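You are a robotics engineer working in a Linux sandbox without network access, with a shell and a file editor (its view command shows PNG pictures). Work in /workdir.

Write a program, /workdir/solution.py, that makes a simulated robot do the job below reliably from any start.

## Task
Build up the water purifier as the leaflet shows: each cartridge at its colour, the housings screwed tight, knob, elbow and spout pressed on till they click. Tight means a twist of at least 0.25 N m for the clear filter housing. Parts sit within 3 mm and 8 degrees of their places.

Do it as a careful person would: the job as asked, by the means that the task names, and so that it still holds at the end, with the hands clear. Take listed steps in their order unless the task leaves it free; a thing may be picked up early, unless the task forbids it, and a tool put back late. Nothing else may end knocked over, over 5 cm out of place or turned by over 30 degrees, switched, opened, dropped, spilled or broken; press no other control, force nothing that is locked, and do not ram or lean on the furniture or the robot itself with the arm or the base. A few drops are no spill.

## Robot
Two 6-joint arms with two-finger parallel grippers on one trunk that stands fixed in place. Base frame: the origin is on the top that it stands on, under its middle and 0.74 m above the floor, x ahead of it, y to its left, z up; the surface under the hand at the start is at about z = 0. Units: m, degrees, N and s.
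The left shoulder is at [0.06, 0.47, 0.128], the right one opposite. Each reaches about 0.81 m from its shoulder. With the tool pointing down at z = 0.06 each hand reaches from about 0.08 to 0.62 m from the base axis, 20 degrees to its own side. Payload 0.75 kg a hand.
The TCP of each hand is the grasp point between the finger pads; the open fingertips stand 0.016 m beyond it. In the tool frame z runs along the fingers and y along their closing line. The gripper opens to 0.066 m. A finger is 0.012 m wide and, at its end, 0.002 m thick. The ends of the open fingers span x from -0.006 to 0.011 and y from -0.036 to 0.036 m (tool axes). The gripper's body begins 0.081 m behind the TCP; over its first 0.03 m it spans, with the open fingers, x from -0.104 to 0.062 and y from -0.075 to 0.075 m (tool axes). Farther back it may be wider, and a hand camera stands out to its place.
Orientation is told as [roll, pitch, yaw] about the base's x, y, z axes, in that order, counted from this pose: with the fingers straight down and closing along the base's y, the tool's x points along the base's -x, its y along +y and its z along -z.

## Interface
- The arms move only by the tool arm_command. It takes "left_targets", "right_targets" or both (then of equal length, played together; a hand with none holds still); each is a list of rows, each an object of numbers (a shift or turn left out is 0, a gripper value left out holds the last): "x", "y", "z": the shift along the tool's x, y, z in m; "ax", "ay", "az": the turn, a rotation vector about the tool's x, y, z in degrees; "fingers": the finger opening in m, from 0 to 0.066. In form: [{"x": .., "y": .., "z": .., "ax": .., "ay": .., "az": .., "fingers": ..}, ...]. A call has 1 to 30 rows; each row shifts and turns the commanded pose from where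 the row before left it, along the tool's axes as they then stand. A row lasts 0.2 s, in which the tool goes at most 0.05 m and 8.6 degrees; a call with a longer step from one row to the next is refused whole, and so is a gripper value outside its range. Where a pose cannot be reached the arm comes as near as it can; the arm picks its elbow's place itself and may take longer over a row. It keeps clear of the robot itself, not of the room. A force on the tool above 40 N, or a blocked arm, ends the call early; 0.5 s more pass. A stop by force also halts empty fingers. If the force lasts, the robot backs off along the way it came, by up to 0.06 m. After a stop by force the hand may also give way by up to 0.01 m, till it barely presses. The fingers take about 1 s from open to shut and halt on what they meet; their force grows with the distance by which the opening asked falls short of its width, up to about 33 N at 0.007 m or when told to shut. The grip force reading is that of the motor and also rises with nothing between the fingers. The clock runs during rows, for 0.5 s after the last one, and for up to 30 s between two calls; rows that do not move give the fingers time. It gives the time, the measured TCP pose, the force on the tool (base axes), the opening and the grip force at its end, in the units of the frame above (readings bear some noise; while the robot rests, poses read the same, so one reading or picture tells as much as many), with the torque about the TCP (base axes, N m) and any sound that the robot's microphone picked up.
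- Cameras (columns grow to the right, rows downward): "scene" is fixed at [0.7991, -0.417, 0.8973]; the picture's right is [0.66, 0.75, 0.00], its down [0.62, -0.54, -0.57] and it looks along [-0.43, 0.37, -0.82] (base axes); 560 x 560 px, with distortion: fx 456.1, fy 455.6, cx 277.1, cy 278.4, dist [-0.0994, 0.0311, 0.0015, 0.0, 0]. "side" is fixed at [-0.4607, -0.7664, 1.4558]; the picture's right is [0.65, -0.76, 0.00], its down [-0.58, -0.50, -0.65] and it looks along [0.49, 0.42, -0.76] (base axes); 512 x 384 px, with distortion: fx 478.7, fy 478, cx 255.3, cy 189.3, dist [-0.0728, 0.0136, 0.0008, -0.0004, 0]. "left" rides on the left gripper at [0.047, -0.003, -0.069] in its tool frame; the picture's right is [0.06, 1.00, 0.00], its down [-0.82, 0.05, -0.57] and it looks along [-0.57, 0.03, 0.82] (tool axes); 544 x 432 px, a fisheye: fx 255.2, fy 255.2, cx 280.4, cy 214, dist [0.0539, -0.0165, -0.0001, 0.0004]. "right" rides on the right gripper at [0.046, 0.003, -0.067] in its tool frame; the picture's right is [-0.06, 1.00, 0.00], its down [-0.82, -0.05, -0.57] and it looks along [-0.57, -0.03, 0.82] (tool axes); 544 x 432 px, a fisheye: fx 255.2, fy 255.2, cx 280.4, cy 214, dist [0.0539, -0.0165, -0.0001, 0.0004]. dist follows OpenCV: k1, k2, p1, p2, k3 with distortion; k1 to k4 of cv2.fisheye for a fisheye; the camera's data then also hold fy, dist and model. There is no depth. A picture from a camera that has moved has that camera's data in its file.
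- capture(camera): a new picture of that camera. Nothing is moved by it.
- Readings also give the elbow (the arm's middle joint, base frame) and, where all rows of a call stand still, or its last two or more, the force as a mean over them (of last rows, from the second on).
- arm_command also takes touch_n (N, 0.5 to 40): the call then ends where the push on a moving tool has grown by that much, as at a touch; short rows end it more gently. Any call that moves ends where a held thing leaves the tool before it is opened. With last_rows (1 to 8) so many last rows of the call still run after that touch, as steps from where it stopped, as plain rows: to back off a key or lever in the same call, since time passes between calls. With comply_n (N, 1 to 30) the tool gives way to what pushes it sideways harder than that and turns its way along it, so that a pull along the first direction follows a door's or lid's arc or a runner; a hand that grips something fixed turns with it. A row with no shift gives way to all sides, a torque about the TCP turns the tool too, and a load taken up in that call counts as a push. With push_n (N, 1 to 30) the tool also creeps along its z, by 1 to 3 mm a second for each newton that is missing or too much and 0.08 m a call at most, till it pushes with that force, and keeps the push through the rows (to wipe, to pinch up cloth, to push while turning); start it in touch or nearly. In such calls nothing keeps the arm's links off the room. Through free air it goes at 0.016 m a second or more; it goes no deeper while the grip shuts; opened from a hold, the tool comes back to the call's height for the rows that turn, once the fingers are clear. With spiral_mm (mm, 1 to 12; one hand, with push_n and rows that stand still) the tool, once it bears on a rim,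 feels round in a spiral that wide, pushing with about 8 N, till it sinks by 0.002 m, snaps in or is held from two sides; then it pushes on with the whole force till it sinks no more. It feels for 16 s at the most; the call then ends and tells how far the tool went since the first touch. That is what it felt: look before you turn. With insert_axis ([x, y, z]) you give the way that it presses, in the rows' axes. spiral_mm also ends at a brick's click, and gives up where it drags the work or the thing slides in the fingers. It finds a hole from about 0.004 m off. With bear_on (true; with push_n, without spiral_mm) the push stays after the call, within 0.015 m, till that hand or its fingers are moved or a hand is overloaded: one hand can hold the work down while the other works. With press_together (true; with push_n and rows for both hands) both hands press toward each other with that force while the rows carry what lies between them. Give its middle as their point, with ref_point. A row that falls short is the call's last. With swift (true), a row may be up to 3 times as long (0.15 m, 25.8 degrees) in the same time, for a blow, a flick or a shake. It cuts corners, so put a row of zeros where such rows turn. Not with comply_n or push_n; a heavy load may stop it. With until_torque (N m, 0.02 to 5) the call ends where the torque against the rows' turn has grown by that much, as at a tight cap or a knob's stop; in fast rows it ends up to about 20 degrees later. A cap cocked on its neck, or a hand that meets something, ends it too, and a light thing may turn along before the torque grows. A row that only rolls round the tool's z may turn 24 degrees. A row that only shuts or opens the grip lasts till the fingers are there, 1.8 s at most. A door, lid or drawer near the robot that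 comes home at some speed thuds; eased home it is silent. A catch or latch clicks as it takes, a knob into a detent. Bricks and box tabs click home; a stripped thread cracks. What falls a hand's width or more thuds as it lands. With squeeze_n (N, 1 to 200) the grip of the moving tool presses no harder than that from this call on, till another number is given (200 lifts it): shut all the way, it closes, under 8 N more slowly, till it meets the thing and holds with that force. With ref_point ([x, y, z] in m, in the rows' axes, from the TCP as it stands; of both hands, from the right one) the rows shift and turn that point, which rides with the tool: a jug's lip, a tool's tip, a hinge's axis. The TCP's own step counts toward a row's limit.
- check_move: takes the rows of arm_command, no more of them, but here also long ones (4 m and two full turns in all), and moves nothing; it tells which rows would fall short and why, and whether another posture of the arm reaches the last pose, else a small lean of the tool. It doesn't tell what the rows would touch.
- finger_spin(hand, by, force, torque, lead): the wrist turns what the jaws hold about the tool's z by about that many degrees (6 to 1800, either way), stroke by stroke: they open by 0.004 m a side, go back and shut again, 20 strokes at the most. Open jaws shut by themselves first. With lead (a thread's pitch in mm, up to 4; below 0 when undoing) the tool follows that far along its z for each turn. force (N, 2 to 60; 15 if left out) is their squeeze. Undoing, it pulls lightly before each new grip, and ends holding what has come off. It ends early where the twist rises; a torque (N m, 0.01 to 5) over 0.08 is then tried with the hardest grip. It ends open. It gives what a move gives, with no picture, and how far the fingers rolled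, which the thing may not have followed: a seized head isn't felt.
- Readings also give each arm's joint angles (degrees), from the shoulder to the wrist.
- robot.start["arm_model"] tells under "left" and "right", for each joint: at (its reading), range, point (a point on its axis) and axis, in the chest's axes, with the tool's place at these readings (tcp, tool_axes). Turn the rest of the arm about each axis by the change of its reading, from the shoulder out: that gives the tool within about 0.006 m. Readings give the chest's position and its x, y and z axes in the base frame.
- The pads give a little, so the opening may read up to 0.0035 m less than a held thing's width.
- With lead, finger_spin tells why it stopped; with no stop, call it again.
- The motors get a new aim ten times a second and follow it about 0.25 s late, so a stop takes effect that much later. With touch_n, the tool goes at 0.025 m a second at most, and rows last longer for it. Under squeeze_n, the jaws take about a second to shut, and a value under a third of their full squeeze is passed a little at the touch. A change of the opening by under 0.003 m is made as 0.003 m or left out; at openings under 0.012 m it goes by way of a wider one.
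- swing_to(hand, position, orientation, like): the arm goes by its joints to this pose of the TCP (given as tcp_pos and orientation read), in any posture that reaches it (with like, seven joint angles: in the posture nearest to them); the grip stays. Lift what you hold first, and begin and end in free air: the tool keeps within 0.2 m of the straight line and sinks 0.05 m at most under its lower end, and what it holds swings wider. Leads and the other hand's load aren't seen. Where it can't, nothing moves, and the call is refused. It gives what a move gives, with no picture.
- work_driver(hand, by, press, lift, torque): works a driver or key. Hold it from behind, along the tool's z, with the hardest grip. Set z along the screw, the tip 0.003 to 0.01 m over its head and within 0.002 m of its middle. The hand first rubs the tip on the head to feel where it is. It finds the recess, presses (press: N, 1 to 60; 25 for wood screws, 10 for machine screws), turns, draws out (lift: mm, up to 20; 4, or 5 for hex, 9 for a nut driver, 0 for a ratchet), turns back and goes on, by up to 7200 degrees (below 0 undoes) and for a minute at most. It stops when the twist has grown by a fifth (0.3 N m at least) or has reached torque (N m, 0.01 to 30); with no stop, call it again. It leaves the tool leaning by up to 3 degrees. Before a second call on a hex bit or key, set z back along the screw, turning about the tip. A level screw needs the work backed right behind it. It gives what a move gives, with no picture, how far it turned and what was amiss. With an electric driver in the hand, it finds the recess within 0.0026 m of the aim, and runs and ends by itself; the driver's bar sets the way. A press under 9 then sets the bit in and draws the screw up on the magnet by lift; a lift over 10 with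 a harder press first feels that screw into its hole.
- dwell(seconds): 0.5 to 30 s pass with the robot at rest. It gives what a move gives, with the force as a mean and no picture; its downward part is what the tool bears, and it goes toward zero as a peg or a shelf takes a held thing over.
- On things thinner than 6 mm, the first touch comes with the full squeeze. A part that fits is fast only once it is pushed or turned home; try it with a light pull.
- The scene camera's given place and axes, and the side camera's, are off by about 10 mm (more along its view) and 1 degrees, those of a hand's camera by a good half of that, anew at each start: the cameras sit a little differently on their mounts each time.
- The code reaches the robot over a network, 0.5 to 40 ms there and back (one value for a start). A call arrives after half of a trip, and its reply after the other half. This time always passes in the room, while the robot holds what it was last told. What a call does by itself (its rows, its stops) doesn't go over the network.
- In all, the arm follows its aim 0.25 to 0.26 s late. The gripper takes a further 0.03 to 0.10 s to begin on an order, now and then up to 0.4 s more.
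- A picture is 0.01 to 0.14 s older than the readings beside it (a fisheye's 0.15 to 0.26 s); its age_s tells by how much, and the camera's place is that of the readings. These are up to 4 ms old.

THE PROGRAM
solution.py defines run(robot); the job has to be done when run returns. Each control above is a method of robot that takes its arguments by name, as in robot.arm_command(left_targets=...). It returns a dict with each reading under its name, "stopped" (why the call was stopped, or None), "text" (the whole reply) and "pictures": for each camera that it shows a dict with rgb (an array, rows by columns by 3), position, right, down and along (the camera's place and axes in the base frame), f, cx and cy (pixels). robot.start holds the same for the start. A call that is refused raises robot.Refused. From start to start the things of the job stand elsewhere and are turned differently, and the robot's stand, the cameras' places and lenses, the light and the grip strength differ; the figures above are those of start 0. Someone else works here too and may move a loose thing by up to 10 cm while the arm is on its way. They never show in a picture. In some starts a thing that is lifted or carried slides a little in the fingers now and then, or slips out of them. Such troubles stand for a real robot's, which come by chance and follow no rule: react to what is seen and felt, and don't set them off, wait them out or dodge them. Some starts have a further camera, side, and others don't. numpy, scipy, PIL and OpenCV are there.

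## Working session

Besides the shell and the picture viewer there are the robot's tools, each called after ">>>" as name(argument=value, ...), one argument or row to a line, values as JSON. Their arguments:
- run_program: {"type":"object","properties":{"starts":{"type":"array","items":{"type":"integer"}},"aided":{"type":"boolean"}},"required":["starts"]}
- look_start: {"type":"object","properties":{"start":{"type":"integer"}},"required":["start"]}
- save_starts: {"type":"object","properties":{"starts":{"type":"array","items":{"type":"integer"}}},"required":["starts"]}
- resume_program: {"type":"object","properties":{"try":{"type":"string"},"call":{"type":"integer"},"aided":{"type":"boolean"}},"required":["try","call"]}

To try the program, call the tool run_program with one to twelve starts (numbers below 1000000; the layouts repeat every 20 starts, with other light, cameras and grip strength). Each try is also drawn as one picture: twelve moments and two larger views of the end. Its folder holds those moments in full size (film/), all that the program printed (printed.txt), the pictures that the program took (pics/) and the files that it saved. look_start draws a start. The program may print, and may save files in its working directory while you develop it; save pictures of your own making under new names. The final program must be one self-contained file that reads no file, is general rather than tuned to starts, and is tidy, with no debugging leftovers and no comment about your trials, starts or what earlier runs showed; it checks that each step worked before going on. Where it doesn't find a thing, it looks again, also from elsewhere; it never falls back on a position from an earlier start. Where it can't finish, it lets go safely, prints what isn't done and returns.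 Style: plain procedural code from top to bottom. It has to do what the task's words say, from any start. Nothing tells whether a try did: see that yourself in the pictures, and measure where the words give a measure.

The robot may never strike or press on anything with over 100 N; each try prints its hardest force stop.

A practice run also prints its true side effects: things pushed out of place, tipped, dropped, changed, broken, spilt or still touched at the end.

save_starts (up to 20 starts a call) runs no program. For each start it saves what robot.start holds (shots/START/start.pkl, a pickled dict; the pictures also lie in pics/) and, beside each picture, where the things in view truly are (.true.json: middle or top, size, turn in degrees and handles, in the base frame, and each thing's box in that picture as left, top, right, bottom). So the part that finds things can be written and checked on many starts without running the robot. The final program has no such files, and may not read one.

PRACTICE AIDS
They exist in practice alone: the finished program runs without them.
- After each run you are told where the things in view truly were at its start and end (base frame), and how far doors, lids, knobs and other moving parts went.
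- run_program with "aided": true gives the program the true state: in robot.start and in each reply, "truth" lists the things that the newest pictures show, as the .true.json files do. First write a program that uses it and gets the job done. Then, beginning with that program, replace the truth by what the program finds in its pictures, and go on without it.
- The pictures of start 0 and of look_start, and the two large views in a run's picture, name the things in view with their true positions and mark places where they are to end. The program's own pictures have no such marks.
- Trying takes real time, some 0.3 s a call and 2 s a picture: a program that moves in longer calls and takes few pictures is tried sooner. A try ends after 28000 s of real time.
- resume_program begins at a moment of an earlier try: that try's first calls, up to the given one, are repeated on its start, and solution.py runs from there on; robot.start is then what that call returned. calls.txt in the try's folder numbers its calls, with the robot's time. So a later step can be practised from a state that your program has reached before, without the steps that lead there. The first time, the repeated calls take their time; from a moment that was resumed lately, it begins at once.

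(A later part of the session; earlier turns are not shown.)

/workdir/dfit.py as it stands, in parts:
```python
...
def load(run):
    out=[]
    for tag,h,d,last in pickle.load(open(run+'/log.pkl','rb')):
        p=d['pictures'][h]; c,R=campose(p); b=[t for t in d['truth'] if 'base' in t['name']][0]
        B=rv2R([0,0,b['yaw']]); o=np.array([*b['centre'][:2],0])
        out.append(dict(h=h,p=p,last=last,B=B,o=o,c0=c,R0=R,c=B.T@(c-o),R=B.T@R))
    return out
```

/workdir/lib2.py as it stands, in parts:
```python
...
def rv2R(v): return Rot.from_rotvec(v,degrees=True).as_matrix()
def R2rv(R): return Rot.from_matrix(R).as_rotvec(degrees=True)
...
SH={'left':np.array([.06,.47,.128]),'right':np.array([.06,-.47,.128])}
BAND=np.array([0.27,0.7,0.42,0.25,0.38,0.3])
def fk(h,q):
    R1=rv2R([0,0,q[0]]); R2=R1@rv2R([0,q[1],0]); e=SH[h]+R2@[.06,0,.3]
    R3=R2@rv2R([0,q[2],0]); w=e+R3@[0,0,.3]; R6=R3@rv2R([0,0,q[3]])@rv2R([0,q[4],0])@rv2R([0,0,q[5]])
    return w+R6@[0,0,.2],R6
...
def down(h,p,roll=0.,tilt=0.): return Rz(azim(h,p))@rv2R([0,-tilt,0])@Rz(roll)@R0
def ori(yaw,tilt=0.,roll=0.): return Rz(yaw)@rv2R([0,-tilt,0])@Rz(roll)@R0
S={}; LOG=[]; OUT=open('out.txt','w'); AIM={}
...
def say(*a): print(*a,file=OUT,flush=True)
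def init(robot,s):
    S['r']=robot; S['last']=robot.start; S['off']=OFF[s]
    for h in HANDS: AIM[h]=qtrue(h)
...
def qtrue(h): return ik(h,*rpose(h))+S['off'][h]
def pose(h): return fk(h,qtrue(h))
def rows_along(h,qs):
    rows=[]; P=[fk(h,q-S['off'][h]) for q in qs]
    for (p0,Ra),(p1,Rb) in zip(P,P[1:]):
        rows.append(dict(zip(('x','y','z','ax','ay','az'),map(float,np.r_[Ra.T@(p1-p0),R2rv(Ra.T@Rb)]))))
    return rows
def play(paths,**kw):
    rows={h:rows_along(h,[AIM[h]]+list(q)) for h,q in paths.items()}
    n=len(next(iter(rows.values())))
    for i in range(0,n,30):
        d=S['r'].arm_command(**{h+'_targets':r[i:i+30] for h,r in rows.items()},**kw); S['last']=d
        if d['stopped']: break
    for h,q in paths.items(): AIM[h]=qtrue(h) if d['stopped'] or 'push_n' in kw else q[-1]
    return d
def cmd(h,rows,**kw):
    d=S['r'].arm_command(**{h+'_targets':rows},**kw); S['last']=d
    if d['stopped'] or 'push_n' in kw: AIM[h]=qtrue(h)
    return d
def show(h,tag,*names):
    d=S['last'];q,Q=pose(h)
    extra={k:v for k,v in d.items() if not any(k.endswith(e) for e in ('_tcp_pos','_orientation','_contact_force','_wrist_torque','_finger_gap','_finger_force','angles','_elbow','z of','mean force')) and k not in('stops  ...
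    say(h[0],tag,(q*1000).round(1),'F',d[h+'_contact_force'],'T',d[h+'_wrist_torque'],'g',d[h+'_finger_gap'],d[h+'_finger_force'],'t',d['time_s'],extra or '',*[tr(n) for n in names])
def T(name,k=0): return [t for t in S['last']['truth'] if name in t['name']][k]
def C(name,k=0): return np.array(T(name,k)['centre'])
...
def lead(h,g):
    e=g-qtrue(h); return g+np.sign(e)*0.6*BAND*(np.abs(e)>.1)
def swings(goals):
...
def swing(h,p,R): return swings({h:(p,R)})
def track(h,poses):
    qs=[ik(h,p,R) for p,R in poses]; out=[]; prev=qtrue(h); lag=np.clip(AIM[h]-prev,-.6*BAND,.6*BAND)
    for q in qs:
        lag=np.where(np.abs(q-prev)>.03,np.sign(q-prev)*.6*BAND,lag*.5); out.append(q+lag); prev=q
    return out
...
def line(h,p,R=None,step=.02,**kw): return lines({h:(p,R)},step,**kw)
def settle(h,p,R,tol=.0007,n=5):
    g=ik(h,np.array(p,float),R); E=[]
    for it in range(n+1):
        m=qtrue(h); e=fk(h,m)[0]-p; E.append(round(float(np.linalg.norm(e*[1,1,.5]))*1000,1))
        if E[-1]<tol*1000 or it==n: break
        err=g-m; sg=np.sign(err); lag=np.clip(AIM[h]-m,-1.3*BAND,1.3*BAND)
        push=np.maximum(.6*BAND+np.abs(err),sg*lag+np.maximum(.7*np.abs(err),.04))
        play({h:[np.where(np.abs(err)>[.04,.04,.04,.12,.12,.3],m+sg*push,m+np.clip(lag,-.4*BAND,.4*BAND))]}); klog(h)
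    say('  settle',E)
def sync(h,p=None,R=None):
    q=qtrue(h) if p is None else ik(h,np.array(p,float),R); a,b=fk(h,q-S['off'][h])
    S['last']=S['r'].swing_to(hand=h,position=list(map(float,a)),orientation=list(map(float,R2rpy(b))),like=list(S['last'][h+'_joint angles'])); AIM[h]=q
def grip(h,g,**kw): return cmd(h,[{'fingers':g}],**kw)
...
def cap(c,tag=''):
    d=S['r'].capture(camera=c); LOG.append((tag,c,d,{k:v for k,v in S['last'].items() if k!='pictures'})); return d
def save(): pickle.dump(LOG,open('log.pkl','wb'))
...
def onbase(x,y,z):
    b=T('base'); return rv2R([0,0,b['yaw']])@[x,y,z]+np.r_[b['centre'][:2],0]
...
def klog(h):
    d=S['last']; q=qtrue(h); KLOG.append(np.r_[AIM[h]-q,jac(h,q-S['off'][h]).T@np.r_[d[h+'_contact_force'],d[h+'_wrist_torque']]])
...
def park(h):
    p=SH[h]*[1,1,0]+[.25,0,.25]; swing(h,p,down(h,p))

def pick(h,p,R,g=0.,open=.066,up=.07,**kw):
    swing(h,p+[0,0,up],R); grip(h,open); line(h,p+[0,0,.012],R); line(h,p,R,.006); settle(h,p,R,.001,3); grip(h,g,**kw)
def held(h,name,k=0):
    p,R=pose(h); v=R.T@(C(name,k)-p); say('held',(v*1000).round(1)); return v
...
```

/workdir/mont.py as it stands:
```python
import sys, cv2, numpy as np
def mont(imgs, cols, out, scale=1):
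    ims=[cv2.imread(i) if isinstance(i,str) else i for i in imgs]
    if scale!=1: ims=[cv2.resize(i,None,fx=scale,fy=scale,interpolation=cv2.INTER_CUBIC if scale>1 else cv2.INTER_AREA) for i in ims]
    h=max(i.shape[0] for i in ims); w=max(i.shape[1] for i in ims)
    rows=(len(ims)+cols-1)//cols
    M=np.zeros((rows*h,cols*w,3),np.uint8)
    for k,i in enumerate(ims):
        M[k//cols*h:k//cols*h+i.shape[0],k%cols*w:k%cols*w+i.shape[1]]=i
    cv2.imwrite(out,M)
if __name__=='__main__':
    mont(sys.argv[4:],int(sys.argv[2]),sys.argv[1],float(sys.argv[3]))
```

```bash
cd /workdir && cat > t7.py <<'E'
import os,glob; os.chdir('tmp'); exec(open('../lib2.py').read())
np.set_printoptions(precision=2)
D=np.load('../runs/013_start3/d.npy')
R_=[];M_=[]
for d in D:
    h=HANDS[int(d[0])]; c0,m0,c1,m1=d[2:8],d[8:14],d[14:20],d[20:26]
    if d[1]<2: continue
    def rel(a,b):
        (p,R),(q,Q)=fk(h,a),fk(h,b); return np.r_[R.T@(q-p)*1000,R2rv(R.T@Q)]
    R_.append(rel(c0,c1)); M_.append(rel(m0,m1))
R_=np.array(R_);M_=np.array(M_); E=M_-R_
print('sd',R_.std(0),E.std(0))
for u in (.1,.2,.25,.5,1,2):
    e=np.round(R_/u)*u-R_; print(u,[round(np.corrcoef(e[:,k],E[:,k])[0,1],2) for k in range(6)])
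print(np.c_[R_,M_][:24])
E
python3 t7.py
```

```text
sd [3.34 3.19 5.2  0.68 0.86 0.49] [1.76 1.76 2.7  0.41 0.46 0.23]
0.1 [np.float64(-0.18), np.float64(-0.11), np.float64(-0.09), np.float64(0.13), np.float64(-0.05), np.float64(-0.07)]
0.2 [np.float64(-0.25), np.float64(-0.02), np.float64(0.03), np.float64(0.07), np.float64(0.14), np.float64(-0.11)]
0.25 [np.float64(0.02), np.float64(-0.13), np.float64(-0.11), np.float64(0.06), np.float64(0.08), np.float64(-0.1)]
0.5 [np.float64(-0.04), np.float64(0.04), np.float64(0.04), np.float64(-0.01), np.float64(-0.13), np.float64(-0.0)]
1 [np.float64(-0.06), np.float64(0.13), np.float64(-0.07), np.float64(-0.08), np.float64(0.07), np.float64(0.01)]
2 [np.float64(0.01), np.float64(-0.13), np.float64(0.14), np.float64(0.3), np.float64(0.28), np.float64(0.35)]
[[  0.88   0.27  -1.55   0.16  -0.18  -0.23  -1.48  -2.69  -4.54   1.05  -0.71  -0.44]
 [  0.89   0.8   -0.67  -0.38   0.29  -0.81  -0.23  -0.27  -3.24   0.08  -0.52  -0.86]
 [  1.94  -3.87  -2.12   0.29  -0.1    1.36   3.28  -1.44  -0.58  -0.09   0.45   1.09]
 [  6.01  -1.33   2.82  -0.19   1.     0.21   3.1    0.46   1.86  -0.08   0.5    0.09]
 [  2.66  -4.33   1.29   0.49   0.24   0.32   0.81  -4.1   -0.49   0.5   -0.4    0.49]
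 [ -0.35  -2.19  -0.39   0.1   -0.26   0.51   0.82  -2.69  -0.36  -0.28   0.11   0.48]
 [ -3.98   0.4    0.01  -0.01  -0.48   0.14  -2.53  -0.12  -1.92   0.27  -0.22  -0.05]
 [ -0.29  -3.87   5.66   0.4    0.66   0.28   0.35  -3.2   -0.05   0.5    0.    -0.  ]
 [ -4.13  -2.22  -8.91   0.92  -1.31   0.03  -3.11  -1.69  -4.79   0.37  -0.8    0.09]
 [  0.2    3.07  -9.69  -0.28  -1.43  -0.46   0.13   0.96  -5.83  -0.27  -0.9    0.11]
 [  5.74   1.77   6.28  -0.59   0.99   0.31   0.88  -1.63  -0.08   0.52   0.15   0.23]
 [ -0.43   0.71   5.18  -0.4    0.63   0.22  -2.    -0.11  -0.54   0.39  -0.31  -0.07]
 [  5.1   -3.81  -0.77   0.44   0.62   0.     3.36  -2.63  -0.2    0.18   0.27   0.05]
 [  0.42   3.68   1.04  -0.56   0.13  -0.49  -0.79   1.96   0.34  -0.35  -0.23  -0.38]
 [  6.11   1.13   9.91  -0.87   1.29   0.14   6.14  -0.16   7.04  -0.43   1.27  -0.05]
 [  0.16   1.19   0.21   0.     0.3   -0.7    0.39   1.67   0.01  -0.05   0.47  -0.44]
 [ -0.26  -0.46   6.14  -0.38   0.78   0.2    2.26   1.03   8.47  -0.76   0.95   0.4 ]
 [  2.39  -1.76  -4.89   0.78  -0.66   0.13   0.53  -0.65  -1.73   0.29  -0.31  -0.07]
 [ -1.79  -0.37  -1.9    0.41  -0.43  -0.29  -1.02  -0.53  -0.46   0.19  -0.06  -0.29]
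 [  1.24  -2.71  -2.83   0.26   0.29   0.2    2.39  -1.92  -0.86   0.1    0.2   -0.02]
 [ -1.81  -0.62 -10.6    1.43  -1.28  -0.16  -1.29  -2.25 -12.3    1.62  -1.45   0.  ]
 [  5.12  -1.19   4.7    0.21   1.07   0.21  -0.07   1.74   0.33  -0.55  -0.06  -0.12]
 [  0.53   0.32  -0.11  -0.05   0.06  -0.57  -0.21  -0.46  -0.57   0.1   -0.05  -0.5 ]
 [ -2.15   4.16  -4.91  -0.51  -0.23   0.12   1.56   0.08  -0.81   0.25   0.42   0.29]]
```

```bash
cd /workdir && python3 - <<'E'
s=open('lib2.py').read()
s=s.replace("BAND=np.array([0.27,0.7,0.42,0.25,0.38,0.3])","""BAND=np.array([0.15,0.5,0.42,0.15,0.22,0.18])
def sag(q):
    a,b,t=np.sin(np.radians([q[1]+11.3,q[1]+q[2],q[1]+q[2]+q[4]*np.cos(np.radians(q[3]))]))
    return np.array([0,-.8*a-.6*b-.15*t,-.45*b-.15*t,0,-.15*t,0])""")
s=s.replace("P=[fk(h,q-S['off'][h]) for q in qs]","P=[fk(h,q-S['off'][h]+sag(q)) for q in qs]")
s=s.replace("a,b=fk(h,q-S['off'][h])\n","a,b=fk(h,q-S['off'][h]+sag(q))\n")
s=s.replace("AIM[h]=qtrue(h) if d['stopped'] or 'push_n' in kw else q[-1]","AIM[h]=qtrue(h)-sag(qtrue(h)) if d['stopped'] or 'push_n' in kw else q[-1]")
s=s.replace("if d['stopped'] or 'push_n' in kw: AIM[h]=qtrue(h)","if d['stopped'] or 'push_n' in kw: AIM[h]=qtrue(h)-sag(qtrue(h))")
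s=s.replace("0.6*BAND","BAND").replace("-.6*BAND,.6*BAND","-BAND,BAND").replace("*.6*BAND","*BAND").replace("-1.3*BAND,1.3*BAND","-2*BAND-.3,2*BAND+.3").replace("(.6*BAND+","(BAND+").replace("-.4*BAND,.4*BAND","-.6*BAND,.6*BAND")
s=s.replace("swing(h,p+[0,0,up],R); grip(h,open);","swing(h,p+[0,0,up],R); sync(h,p+[0,0,up],R); grip(h,open);")
s=s.replace("; klog(h)","")
open('lib2.py','w').write(s)
E
cat lib2.py > solution.py; cat >> solution.py <<'E'
def run(robot):
    init(robot,3)
    for h in HANDS: sync(h)
    park('right'); h='left'
    for k,(tilt,pull) in enumerate(((10,.001),(10,.003),(0,0))):
        c=C('ring',k); R=ori(-90); p=np.r_[c[:2],.026]-R[:,1]*.026
        pick(h,p,R,0.,open=.014); show(h,'ring shut',('ring',k)); cap(h,'ringshut')
        line(h,p+[0,0,.07]); show(h,'lift',('ring',k)); v=held(h,'ring',k); cap(h,'ringheld')
        if np.linalg.norm(v)>.04: grip(h,.014); continue
        b=onbase(.088*(k-1),.028,.0435); R0_=down(h,b); y=R0_[:,1]; R=R0_@rv2R([tilt,0,0])
        swing(h,b+[0,0,.05]-R@v,R); sync(h,b+[0,0,.05]-R@v,R); v=held(h,'ring',k)
        z=.002+.0005-.026*np.sin(np.radians(tilt))*.8+(.016-v[2]-.002)
        a=b+y*(.003 if tilt else 0)
        line(h,a+[0,0,.009]-R@v,R); settle(h,a+[0,0,.009]-R@v,R); show(h,'over',('ring',k)); say('boss',b*1000); cap(h,'ringover')
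        line(h,a+[0,0,z]-R@v,R,.004); show(h,'down',('ring',k))
        if tilt: line(h,b-y*pull+[0,0,z]-R@v,R,.002); show(h,'pulled',('ring',k))
        cap(h,'ringdown')
        grip(h,.012); show(h,'open',('ring',k)); line(h,pose(h)[0]+[0,0,.05]); show(h,'left it',('ring',k)); cap(h,'done')
    save()
E
```

```text
(no output)
```

>>> resume_program(
  try="011_start3",
  call=21,
  aided=true,
)

```text
start 3: the program ran to its end; ended at 92 s after 69 calls; force stops 0; side effects: none; picture: runs/014_start3/film.png
truly, at the start (base frame, m): purifier base middle [0.359, -0.014, 0.029], turned 43.0 degrees; red sealing ring middle [0.31, 0.373, 0.013], turned -90.0 degrees; white filter cartridge middle [0.446, 0.319, 0.047], turned 173.0 degrees; blue cartridge stopper middle [0.528, 0.237, 0.013], turned -92.0 degrees; red sealing ring middle [0.31, 0.285, 0.013], turned -90.0 degrees; black filter cartridge middle [0.499, 0.174, 0.047], turned -107.0 degrees; blue cartridge stopper middle [0.448, 0.398, 0.013], turned 116.0 degrees; red sealing ring middle [0.31, 0.197, 0.013], turned -90.0 degrees; orange filter cartridge middle [0.511, 0.367, 0.047], turned 28.0 degrees; blue cartridge stopper middle [0.395, 0.197, 0.013], turned -90.0 degrees; clear filter housing middle [0.48, -0.237, 0.061], turned -90.0 degrees; clear filter housing middle [0.48, -0.325, 0.061], turned -90.0 degrees; clear filter housing middle [0.49, -0.399, 0.032], turned 139.0 degrees; blue inlet elbow middle [0.373, -0.35, 0.022], turned -90.0 degrees; black flow knob middle [0.289, -0.427, 0.014], turned 29.0 degrees; swan neck spout middle [0.359, -0.255, 0.076], turned -90.0 degrees
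truly, at the end (base frame, m): purifier base middle [0.23, -0.009, 0.029], turned 2.0 degrees; red sealing ring middle [0.141, 0.015, 0.032], turned -74.0 degrees; white filter cartridge middle [0.446, 0.319, 0.047], turned 173.0 degrees; blue cartridge stopper middle [0.528, 0.237, 0.013], turned -92.0 degrees; red sealing ring middle [0.23, 0.019, 0.032], turned -70.0 degrees; black filter cartridge middle [0.499, 0.174, 0.047], turned -107.0 degrees; blue cartridge stopper middle [0.448, 0.398, 0.013], turned 116.0 degrees; red sealing ring middle [0.317, 0.022, 0.032], turned -58.0 degrees; orange filter cartridge middle [0.511, 0.367, 0.047], turned 28.0 degrees; blue cartridge stopper middle [0.395, 0.197, 0.013], turned -90.0 degrees; clear filter housing middle [0.48, -0.237, 0.061], turned -90.0 degrees; clear filter housing middle [0.48, -0.325, 0.061], turned -90.0 degrees; clear filter housing middle [0.49, -0.399, 0.032], turned 139.0 degrees; blue inlet elbow middle [0.373, -0.35, 0.022], turned -90.0 degrees; black flow knob middle [0.289, -0.427, 0.014], turned 29.0 degrees; swan neck spout middle [0.359, -0.255, 0.076], turned -90.0 degrees
```

```bash
cd /workdir && d=$(ls -d runs/*|tail -1); cat $d/out.txt; python3 mont.py v/a.png 5 0.7 $(ls $d/pics/*_left.png | tail -15)
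```

```text
  settle [0.5]
l ring shut [284.  373.5  25.2] F [3.2, -1.8, 3.6] T [0.15, 0.21, -0.05] g 0.0037 33.1 t 38.6  | ('ring', 0) [307. 376.  13.] y-84.0 t1 [0.011, 0.016]
l lift [284.1 373.3  95.5] F [0.2, 0.7, -6.4] T [-0.15, -0.22, 0.04] g 0.0037 33.8 t 40.0  | ('ring', 0) [307. 376.  84.] y-84.0 t1 [0.081, 0.087]
held [ 2.5 22.9 11.5]
held [ 2.2 23.  12.3]
  settle [1.4, 0.7, 0.9, 1.0, 0.8, 0.9]
l over [124.3  10.7  66.8] F [3.3, -14.9, -1.0] T [0.3, 0.02, -0.07] g 0.0037 33.0 t 48.8  | ('ring', 0) [144.  17.  51.] y-75.0 t9 [0.044, 0.058]
boss [141.07642131  15.91178745  43.5       ]
l down [124.9   9.7  61.5] F [0.4, -2.7, 3.7] T [0.29, 0.01, -0.09] g 0.0037 33.2 t 49.7  | ('ring', 0) [145.  16.  45.] y-75.0 t9 [0.038, 0.052]
l pulled [124.8   9.7  61.3] F [2.6, -4.0, 2.7] T [-0.04, 0.05, 0.09] g 0.0037 33.1 t 50.9  | ('ring', 0) [145.  16.  45.] y-74.0 t9 [0.038, 0.052]
l open [120.9   9.2  61.9] F [0.7, -7.2, 3.2] T [0.3, 0.09, -0.04] g 0.0115 0.1 t 52.3  | ('ring', 0) [141.  15.  32.] y-74.0 t0 [0.03, 0.035]
l left it [120.7  10.7 109. ] F [1.0, -0.9, -6.6] T [-0.28, 0.03, 0.09] g 0.0117 0.2 t 53.4  | ('ring', 0) [141.  15.  32.] y-74.0 t0 [0.03, 0.035]
  settle [0.4]
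l ring shut [283.2 286.   24.3] F [3.3, -3.0, 3.7] T [0.2, 0.21, 0.02] g 0.0035 33.0 t 61.8  | ('ring', 1) [306. 288.  13.] y-82.0 t0 [0.011, 0.016]
l lift [285.3 284.8  95.4] F [-0.2, -0.2, -6.2] T [-0.22, -0.2, 0.06] g 0.0035 33.0 t 63.2  | ('ring', 1) [309. 287.  85.] y-82.0 t0 [0.082, 0.087]
held [ 2.1 23.7 10.3]
held [ 2.5 23.  11.6]
  settle [1.8, 0.8, 0.7, 0.6]
l over [213.7  10.7  68.9] F [0.5, -2.4, 0.8] T [0.28, 0.12, -0.03] g 0.0035 32.8 t 69.5  | ('ring', 1) [232.  21.  54.] y-62.0 t9 [0.047, 0.061]
boss [229.02281409  18.98294316  43.5       ]
l down [213.8  10.3  62.7] F [1.0, -2.5, 5.1] T [0.32, 0.04, -0.09] g 0.0035 33.0 t 70.6  | ('ring', 1) [232.  20.  48.] y-62.0 t9 [0.04, 0.055]
l pulled [210.1   8.6  62. ] F [2.9, -3.5, 5.2] T [0.26, 0.03, -0.08] g 0.0035 32.8 t 72.0  | ('ring', 1) [229.  19.  47.] y-62.0 t9 [0.04, 0.054]
l open [209.5   8.7  61.8] F [-0.2, -1.7, 1.2] T [0.2, 0.02, -0.07] g 0.0115 0.1 t 73.3  | ('ring', 1) [230.  19.  32.] y-70.0 t0 [0.03, 0.035]
l left it [209.9   8.9 108. ] F [0.5, -0.6, -7.3] T [-0.3, -0.03, 0.06] g 0.0115 0.1 t 74.5  | ('ring', 1) [230.  19.  32.] y-70.0 t0 [0.03, 0.035]
  settle [0.5]
l ring shut [284.  196.9  26.2] F [1.8, -1.6, 5.2] T [0.23, 0.17, 0.02] g 0.0039 33.3 t 81.5  | ('ring', 2) [307. 199.  13.] y-88.0 t1 [0.011, 0.016]
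l lift [283.5 197.4  95.3] F [1.0, 1.0, -6.8] T [-0.27, -0.11, 0.04] g 0.0039 33.0 t 82.9  | ('ring', 2) [307. 200.  83.] y-88.0 t1 [0.08, 0.085]
held [ 2.5 23.5 12.4]
held [ 3.6 23.4 13. ]
  settle [1.6, 0.8, 0.4]
l over [298.8   7.1  65.5] F [-3.2, 4.5, -1.3] T [0.17, -0.01, 0.01] g 0.0039 33.3 t 88.0  | ('ring', 2) [317.  21.  53.] y-58.0 t1 [0.05, 0.055]
boss [316.96920687  22.05409887  43.5       ]
l down [298.5   7.8  60.9] F [5.1, -8.1, 7.8] T [0.37, 0.12, -0.02] g 0.0039 33.1 t 89.0  | ('ring', 2) [317.  22.  48.] y-58.0 t1 [0.045, 0.051]
l open [298.1   8.1  61. ] F [2.0, -4.7, 1.6] T [0.34, 0.06, -0.02] g 0.0119 0.0 t 90.5  | ('ring', 2) [317.  22.  32.] y-58.0 t0 [0.03, 0.035]
l left it [298.3   7.7 106. ] F [0.1, -1.2, -5.6] T [-0.3, -0.13, -0.01] g 0.0119 0.1 t 91.7  | ('ring', 2) [317.  22.  32.] y-58.0 t0 [0.03, 0.035]
```

View /workdir/v/a.png

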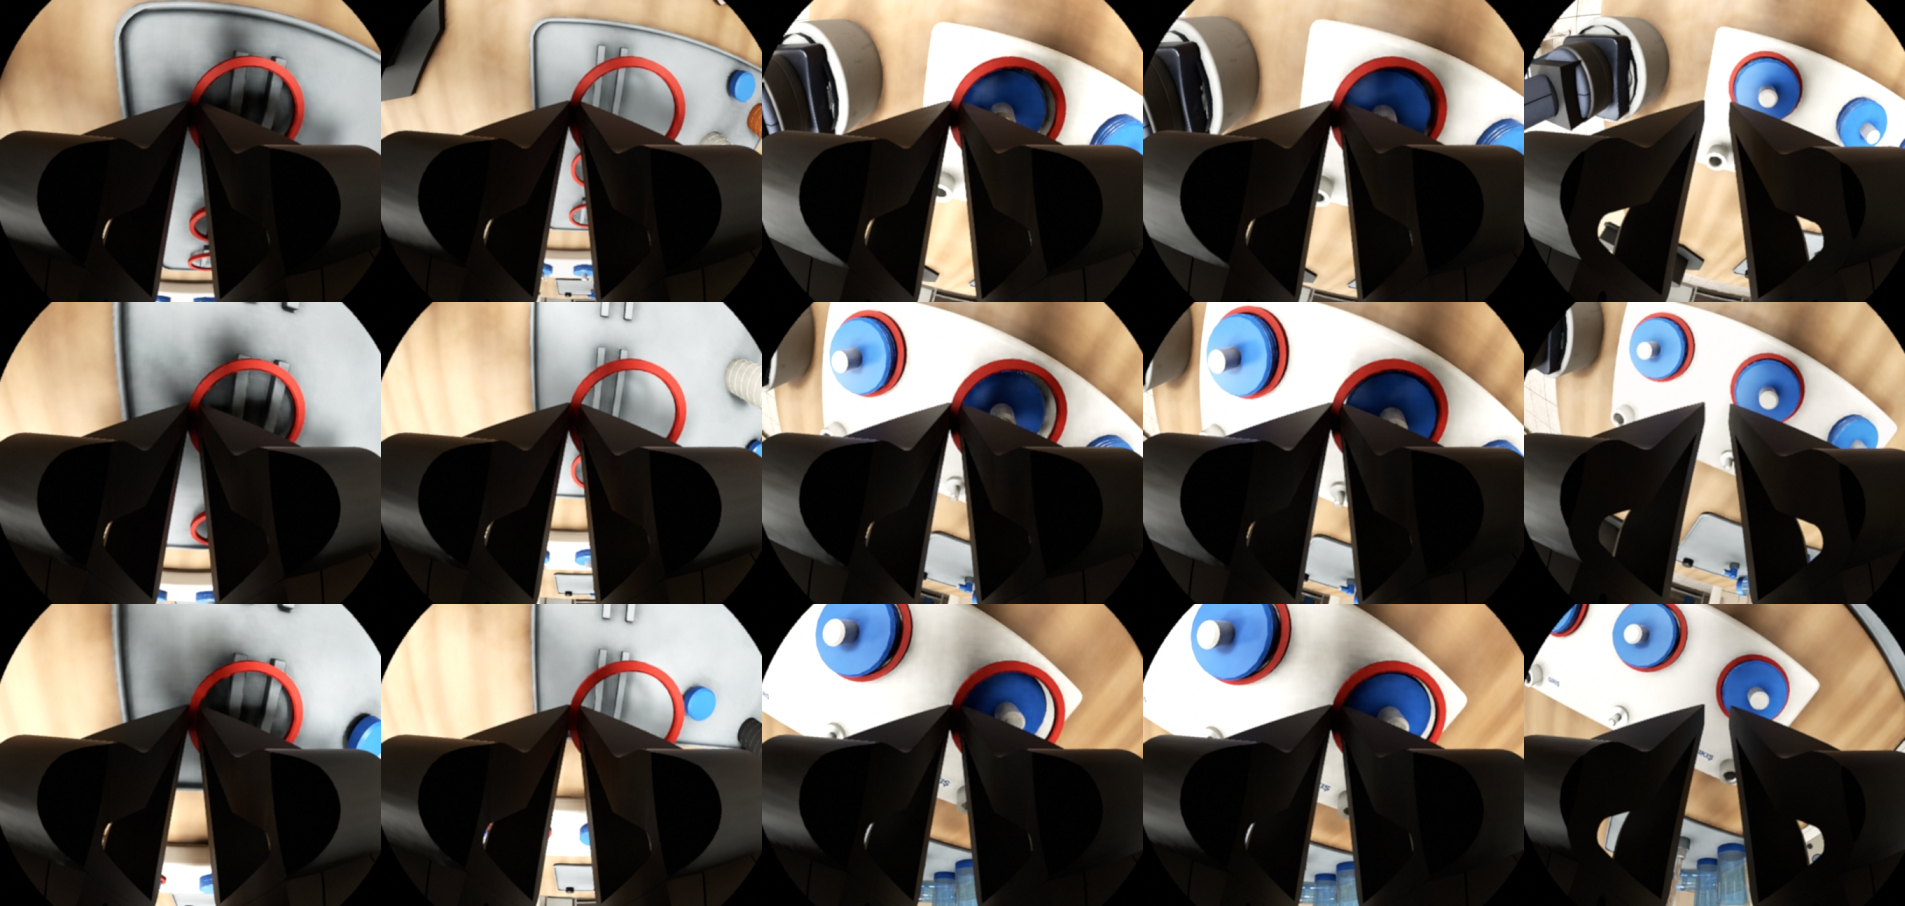

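```bash
cd /workdir && cat lib2.py > solution.py; cat >> solution.py <<'E'
def run(robot):
    init(robot,3)
    for h in HANDS: sync(h)
    h='left'
    for k,(name,off,mode) in enumerate((('white',.0015,0),('black filter',.003,0),('orange',.003,1))):
        line(h,np.r_[pose(h)[0][:2],.19])
        c=C(name); R=down(h,c); p=np.r_[c[:2],.08]+R[:,1]*.0025
        pick(h,p,R,0.,up=.09); show(h,'shut',name); cap(h,'shut')
        line(h,p+[0,0,.12]); show(h,'lift',name); v=held(h,name); cap(h,'held')
        b=onbase(.088*(k-1),.028,.0435+.0425); R=down(h,b)
        swing(h,b+[0,0,.11]-R@v,R); sync(h,b+[0,0,.04]-R@v,R); v=held(h,name); a=b+R[:,0]*off
        line(h,a+[0,0,.017]-R@v,R); settle(h,a+[0,0,.017]-R@v,R); show(h,'over',name); say('boss',b*1000); cap(h,'over')
        if mode==0:
            line(h,a+[0,0,.008]-R@v,R,.002); show(h,'down',name)
            line(h,a+[0,0,-.002]-R@v,R,.003); show(h,'down',name)
        else:
            cmd(h,[{}]*2,push_n=10,spiral_mm=5); show(h,'spiral',name)
        cap(h,'down')
        grip(h,.066); show(h,'open',name); line(h,pose(h)[0]+[0,0,.05]); show(h,'left it',name); cap(h,'done')
    for k,(off,mode) in enumerate(((.0015,0),(.003,0),(.003,1))):
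        name=('stopper',k); line(h,np.r_[pose(h)[0][:2],.19])
        c=C(*name); R=down(h,c); p=np.r_[c[:2],.028]+R[:,1]*.0025
        pick(h,p,R,0.,up=.14,open=.05); show(h,'shut',name); cap(h,'shut')
        line(h,p+[0,0,.15]); show(h,'lift',name); v=held(h,*name); cap(h,'held')
        b=onbase(.088*(k-1),.028,.1285+.009); R=down(h,b)
        swing(h,b+[0,0,.03]-R@v,R); sync(h,b+[0,0,.02]-R@v,R); v=held(h,*name); a=b+R[:,0]*off
        line(h,a+[0,0,.003]-R@v,R); settle(h,a+[0,0,.003]-R@v,R); show(h,'over',name); say('top',b*1000); cap(h,'over')
        if mode==0:
            line(h,a+[0,0,-.005]-R@v,R,.002); show(h,'down',name)
            line(h,a+[0,0,-.013]-R@v,R,.003); show(h,'down',name)
            cmd(h,[{}]*10,push_n=15); show(h,'push',name)
        else:
            cmd(h,[{}]*2,push_n=15,spiral_mm=5); show(h,'spiral',name)
        cap(h,'down')
        grip(h,.05); show(h,'open',name); line(h,pose(h)[0]+[0,0,.04]); show(h,'left it',name); cap(h,'done')
    save()
E
tail -3 runs/014_start3/calls.txt
```

```text
88 90.5 s arm_command
89 91.7 s arm_command
90 91.7 s capture
```

>>> resume_program(
  try="014_start3",
  call=89,
  aided=true,
)

```text
start 3: the program ran to its end; ended at 268 s after 152 calls; force stops 0; side effects: none; picture: runs/015_start3/film.png
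truly, at the start (base frame, m): purifier base middle [0.359, -0.014, 0.029], turned 43.0 degrees; red sealing ring middle [0.31, 0.373, 0.013], turned -90.0 degrees; white filter cartridge middle [0.446, 0.319, 0.047], turned 173.0 degrees; blue cartridge stopper middle [0.528, 0.237, 0.013], turned -92.0 degrees; red sealing ring middle [0.31, 0.285, 0.013], turned -90.0 degrees; black filter cartridge middle [0.499, 0.174, 0.047], turned -107.0 degrees; blue cartridge stopper middle [0.448, 0.398, 0.013], turned 116.0 degrees; red sealing ring middle [0.31, 0.197, 0.013], turned -90.0 degrees; orange filter cartridge middle [0.511, 0.367, 0.047], turned 28.0 degrees; blue cartridge stopper middle [0.395, 0.197, 0.013], turned -90.0 degrees; clear filter housing middle [0.48, -0.237, 0.061], turned -90.0 degrees; clear filter housing middle [0.48, -0.325, 0.061], turned -90.0 degrees; clear filter housing middle [0.49, -0.399, 0.032], turned 139.0 degrees; blue inlet elbow middle [0.373, -0.35, 0.022], turned -90.0 degrees; black flow knob middle [0.289, -0.427, 0.014], turned 29.0 degrees; swan neck spout middle [0.359, -0.255, 0.076], turned -90.0 degrees
truly, at the end (base frame, m): purifier base middle [0.23, -0.009, 0.029], turned 2.0 degrees; red sealing ring middle [0.141, 0.015, 0.032], turned -74.0 degrees; white filter cartridge middle [0.141, 0.015, 0.087], turned 114.0 degrees; blue cartridge stopper middle [0.141, 0.016, 0.13], turned -145.0 degrees; red sealing ring middle [0.23, 0.019, 0.032], turned -70.0 degrees; black filter cartridge middle [0.229, 0.019, 0.087], turned -141.0 degrees; blue cartridge stopper middle [0.229, 0.02, 0.131], turned 57.0 degrees; red sealing ring middle [0.317, 0.022, 0.032], turned -58.0 degrees; orange filter cartridge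 middle [0.317, 0.022, 0.087], turned -16.0 degrees; blue cartridge stopper middle [0.317, 0.022, 0.131], turned -111.0 degrees; clear filter housing middle [0.48, -0.237, 0.061], turned -90.0 degrees; clear filter housing middle [0.48, -0.325, 0.061], turned -90.0 degrees; clear filter housing middle [0.49, -0.399, 0.032], turned 139.0 degrees; blue inlet elbow middle [0.373, -0.35, 0.022], turned -90.0 degrees; black flow knob middle [0.289, -0.427, 0.014], turned 29.0 degrees; swan neck spout middle [0.359, -0.255, 0.076], turned -90.0 degrees
```

```bash
cd /workdir && d=$(ls -d runs/*|tail -1); cat $d/out.txt; python3 mont.py v/a.png 5 0.7 $(ls $d/pics/*_left.png | tail -30); tail -1 $d/calls.txt
```

```text
  settle [0.8]
l shut [446.6 321.5  81.1] F [2.4, 0.4, 6.4] T [0.28, 0.24, -0.07] g 0.0357 32.8 t 103.1  | white [446. 319.  47.] y173.0 t0 [0.004, 0.089]
l lift [446.  321.9 199.6] F [0.2, 0.2, -6.3] T [-0.07, -0.22, 0.02] g 0.0357 32.4 t 104.9  | white [445. 320. 165.] y173.0 t0 [0.122, 0.208]
held [ 0.1 -2.1 34.6]
held [-2.6 -2.3 34.5]
  settle [1.6, 0.8, 0.5]
l over [142.1  20.6 137.1] F [1.8, -7.4, -2.9] T [0.01, 0.1, 0.0] g 0.0357 33.0 t 111.3  | white [140.  17. 103.] y114.0 t0 [0.06, 0.145]
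boss [141.07642131  15.91178745  86.        ]
l down [142.8  19.5 130.6] F [0.1, -3.7, 4.7] T [0.26, 0.05, -0.03] g 0.0357 32.9 t 112.9  | white [141.  16.  96.] y115.0 t0 [0.054, 0.139]
l down [142.9  19.7 120.8] F [-0.5, 3.2, 5.7] T [-0.15, -0.02, 0.01] g 0.0357 33.0 t 114.5  | white [141.  16.  87.] y115.0 t1 [0.044, 0.13]
l open [143.   19.4 120.8] F [0.3, -2.6, 1.7] T [0.29, 0.0, -0.01] g 0.0657 0.0 t 116.5  | white [141.  15.  87.] y114.0 t0 [0.044, 0.129]
l left it [143.1  19.9 167.5] F [-0.3, -1.3, -6.2] T [-0.26, -0.15, 0.0] g 0.0657 0.1 t 117.6  | white [141.  15.  87.] y114.0 t0 [0.044, 0.129]
  settle [2.0, 0.7]
l shut [498.7 176.1  77. ] F [-6.9, 4.6, 1.6] T [-0.02, -0.03, -0.02] g 0.036 33.0 t 127.4  | black filter [499. 173.  47.] y-107.0 t0 [0.004, 0.089]
l lift [499.6 175.3 202.1] F [-18.7, 11.2, -9.0] T [-0.06, -0.24, 0.03] g 0.036 32.7 t 129.3  | black filter [500. 173. 172.] y-107.0 t0 [0.129, 0.214]
held [-1.8 -1.6 30.1]
held [-3.9 -2.3 29.9]
  settle [1.6, 1.0, 0.5]
l over [229.1  26.3 133.6] F [-1.6, 1.7, -5.9] T [-0.29, -0.11, -0.02] g 0.036 33.5 t 134.9  | black filter [228.  22. 104.] y-142.0 t0 [0.061, 0.146]
boss [229.02281409  18.98294316  86.        ]
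l down [229.5  25.  128.1] F [1.2, -5.1, 7.2] T [0.21, 0.0, -0.01] g 0.036 33.2 t 136.5  | black filter [229.  21.  98.] y-142.0 t1 [0.055, 0.141]
l down [229.4  25.6 117.4] F [1.7, -3.7, 4.4] T [0.1, 0.13, -0.01] g 0.036 32.8 t 138.1  | black filter [229.  21.  87.] y-142.0 t3 [0.044, 0.131]
l open [229.4  25.6 117.4] F [-2.3, 3.7, -1.1] T [-0.32, -0.04, 0.02] g 0.066 0.1 t 140.1  | black filter [230.  18.  87.] y-142.0 t0 [0.044, 0.129]
l left it [229.4  24.9 165.5] F [0.7, -0.5, -6.1] T [-0.28, 0.02, -0.03] g 0.066 0.0 t 141.2  | black filter [230.  18.  87.] y-142.0 t0 [0.044, 0.129]
  settle [0.9]
l shut [511.7 369.3  81. ] F [3.4, -1.3, 5.0] T [0.03, 0.37, 0.0] g 0.0362 32.9 t 150.2  | orange [511. 367.  47.] y28.0 t0 [0.004, 0.089]
l lift [510.9 370.  193.2] F [2.1, -0.1, -6.9] T [0.01, -0.27, 0.02] g 0.0362 32.8 t 152.0  | orange [510. 368. 159.] y28.0 t0 [0.116, 0.202]
held [ 0.4 -2.2 34.2]
held [-1.8 -2.5 34.6]
  settle [1.3, 1.2, 1.3, 1.8, 0.9, 1.4]
l over [316.   28.4 139.1] F [-9.2, 13.9, -5.2] T [-0.2, -0.14, -0.01] g 0.0362 32.9 t 160.6  | orange [315.  25. 105.] y-19.0 t0 [0.062, 0.147]
boss [316.96920687  22.05409887  86.        ]
l spiral [318.3  24.4 119.6] F [7.0, -9.9, 14.1] T [0.14, 0.15, -0.02] g 0.0361 33.1 t 179.1 {'the left tool went since the first touch': [0.0, -0.0011, -0.0013]} | orange [317.  22.  87.] y-16.0 t1 [0.044, 0.13]
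l open [318.6  23.9 119.6] F [-0.2, 0.5, -0.6] T [-0.2, -0.19, 0.01] g 0.066 0.0 t 181.2  | orange [317.  22.  87.] y-16.0 t0 [0.044, 0.129]
l left it [313.9  22.6 161.9] F [-2.4, 4.9, -5.8] T [-0.18, -0.19, -0.01] g 0.066 0.1 t 182.4  | orange [317.  22.  87.] y-16.0 t0 [0.044, 0.129]
  settle [2.5, 1.0, 1.4, 1.5]
l shut [531.  238.5  30. ] F [-0.3, 0.4, 0.2] T [-0.22, -0.28, 0.02] g 0.0304 32.9 t 193.4  | ('stopper', 0) [528. 237.  13.] y-92.0 t0 [0.004, 0.022]
l lift [528.8 239.5 177.2] F [-14.9, 6.4, -7.5] T [-0.22, -0.2, 0.01] g 0.0304 33.1 t 195.6  | ('stopper', 0) [526. 238. 161.] y-92.0 t0 [0.152, 0.17]
held [ 2.  -2.6 16.2]
held [-0.6 -2.6 16.1]
  settle [1.2, 1.2, 0.2]
l over [143.4  18.6 156.8] F [0.6, -5.5, -2.9] T [0.29, -0.06, -0.03] g 0.0304 32.8 t 201.8  | ('stopper', 0) [141.  18. 141.] y-145.0 t0 [0.131, 0.15]
top [141.07642131  15.91178745 137.5       ]
l down [143.3  17.3 152.3] F [1.0, -9.6, 10.5] T [0.3, 0.13, 0.0] g 0.0304 32.9 t 203.3  | ('stopper', 0) [141.  17. 136.] y-145.0 t0 [0.127, 0.145]
l down [143.5  16.9 148.5] F [1.1, -8.9, 14.5] T [0.33, 0.03, -0.02] g 0.0304 33.3 t 204.7  | ('stopper', 0) [141.  16. 132.] y-145.0 t1 [0.123, 0.141]
l push [143.3  16.5 146.7] F [1.5, -7.5, 20.0] T [0.49, 0.06, 0.0] g 0.0304 33.1 t 207.2  | ('stopper', 0) [141.  16. 130.] y-145.0 t1 [0.121, 0.14]
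l open [143.1  16.6 146.7] F [1.8, -6.4, 2.6] T [0.3, 0.03, -0.01] g 0.0504 0.0 t 209.4  | ('stopper', 0) [141.  16. 130.] y-145.0 t1 [0.121, 0.14]
l left it [143.6  18.3 176.7] F [-0.1, 1.7, -6.0] T [-0.29, -0.07, 0.03] g 0.0504 0.1 t 210.6  | ('stopper', 0) [141.  16. 130.] y-145.0 t1 [0.121, 0.14]
  settle [1.2, 1.0, 1.0, 1.1]
l shut [449.8 400.1  28.4] F [1.9, -0.6, 0.2] T [0.04, 0.22, -0.01] g 0.0303 32.8 t 222.4  | ('stopper', 1) [448. 398.  13.] y115.0 t0 [0.004, 0.022]
l lift [449.  400.3 175.4] F [1.6, -1.7, -7.2] T [-0.12, -0.27, 0.02] g 0.0303 33.2 t 224.6  | ('stopper', 1) [448. 399. 160.] y115.0 t0 [0.151, 0.169]
held [ 0.8 -1.5 15.4]
held [-1.4 -2.3 15. ]
  settle [1.4, 1.1, 0.8, 0.8, 1.5, 1.9]
l over [229.6  22.  155.6] F [-1.4, 1.9, -4.5] T [-0.07, 0.01, 0.04] g 0.0303 33.0 t 233.2  | ('stopper', 1) [228.  20. 141.] y56.0 t1 [0.132, 0.15]
top [229.02281409  18.98294316 137.5       ]
l down [229.7  22.6 151. ] F [5.3, -16.0, 6.7] T [0.27, 0.11, 0.03] g 0.0303 33.0 t 234.7  | ('stopper', 1) [228.  20. 136.] y56.0 t1 [0.127, 0.146]
l down [230.5  22.1 146.1] F [3.0, -8.3, 14.7] T [0.46, 0.06, 0.0] g 0.0303 32.6 t 236.1  | ('stopper', 1) [229.  20. 131.] y56.0 t1 [0.122, 0.14]
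l push [230.3  22.  146.1] F [-0.5, -0.1, 19.7] T [0.5, -0.02, -0.02] g 0.0303 33.1 t 238.6  | ('stopper', 1) [229.  19. 131.] y57.0 t1 [0.121, 0.141]
l open [230.3  22.  146.3] F [-2.5, 7.1, -2.3] T [-0.3, -0.05, 0.02] g 0.0503 0.2 t 240.0  | ('stopper', 1) [229.  20. 131.] y57.0 t1 [0.121, 0.141]
l left it [229.5  22.4 176.8] F [-2.8, 4.5, -5.9] T [-0.24, -0.24, 0.0] g 0.0503 0.0 t 241.1  | ('stopper', 1) [229.  20. 131.] y57.0 t1 [0.121, 0.141]
  settle [1.3, 1.1, 1.3, 0.8]
l shut [396.  198.9  28.4] F [-2.5, 2.7, -0.2] T [-0.01, 0.08, 0.06] g 0.0303 32.4 t 251.8  | ('stopper', 2) [395. 197.  13.] y-90.0 t0 [0.004, 0.022]
l lift [395.7 199.6 175.7] F [0.8, -0.4, -6.3] T [-0.26, -0.15, -0.02] g 0.0303 33.8 t 253.9  | ('stopper', 2) [395. 197. 160.] y-90.0 t0 [0.151, 0.169]
held [-1.2 -2.5 15.7]
held [-1.4 -2.6 15.2]
  settle [1.4, 1.3, 1.9, 1.0, 0.3]
l over [317.1  27.4 156.1] F [-0.2, -0.9, 1.8] T [-0.31, -0.05, 0.05] g 0.0303 33.1 t 260.2  | ('stopper', 2) [316.  25. 141.] y-111.0 t0 [0.132, 0.15]
top [316.96920687  22.05409887 137.5       ]
l spiral [318.3  25.1 146.1] F [1.7, -2.4, 1.3] T [0.1, -0.03, 0.0] g 0.0303 33.0 t 265.9 {'stopped': 'stopped in row 2 (left hand): it sank and bears again, or is held from two sides; the commanded pose is now the measured one', 'the left tool went since the first touch': [0.0018, -0.0033, -0.0074], 'stopped in row 2 (left hand)': 'it sank and bears again, or is held from two sides; the commanded pose is now the measured one'} | ('stopper', 2) [317.  22. 131.] y-111.0 t1 [0.122, 0.14]
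l open [318.6  24.7 145.5] F [5.4, -9.6, 4.4] T [0.23, 0.21, -0.03] g 0.0503 0.0 t 267.1  | ('stopper', 2) [317.  22. 131.] y-111.0 t1 [0.122, 0.14]
l left it [319.1  24.2 189.2] F [-2.2, 6.3, -6.9] T [-0.29, -0.13, 0.0] g 0.0503 0.1 t 268.2  | ('stopper', 2) [317.  22. 131.] y-111.0 t1 [0.122, 0.14]
241 268.3 s capture
```

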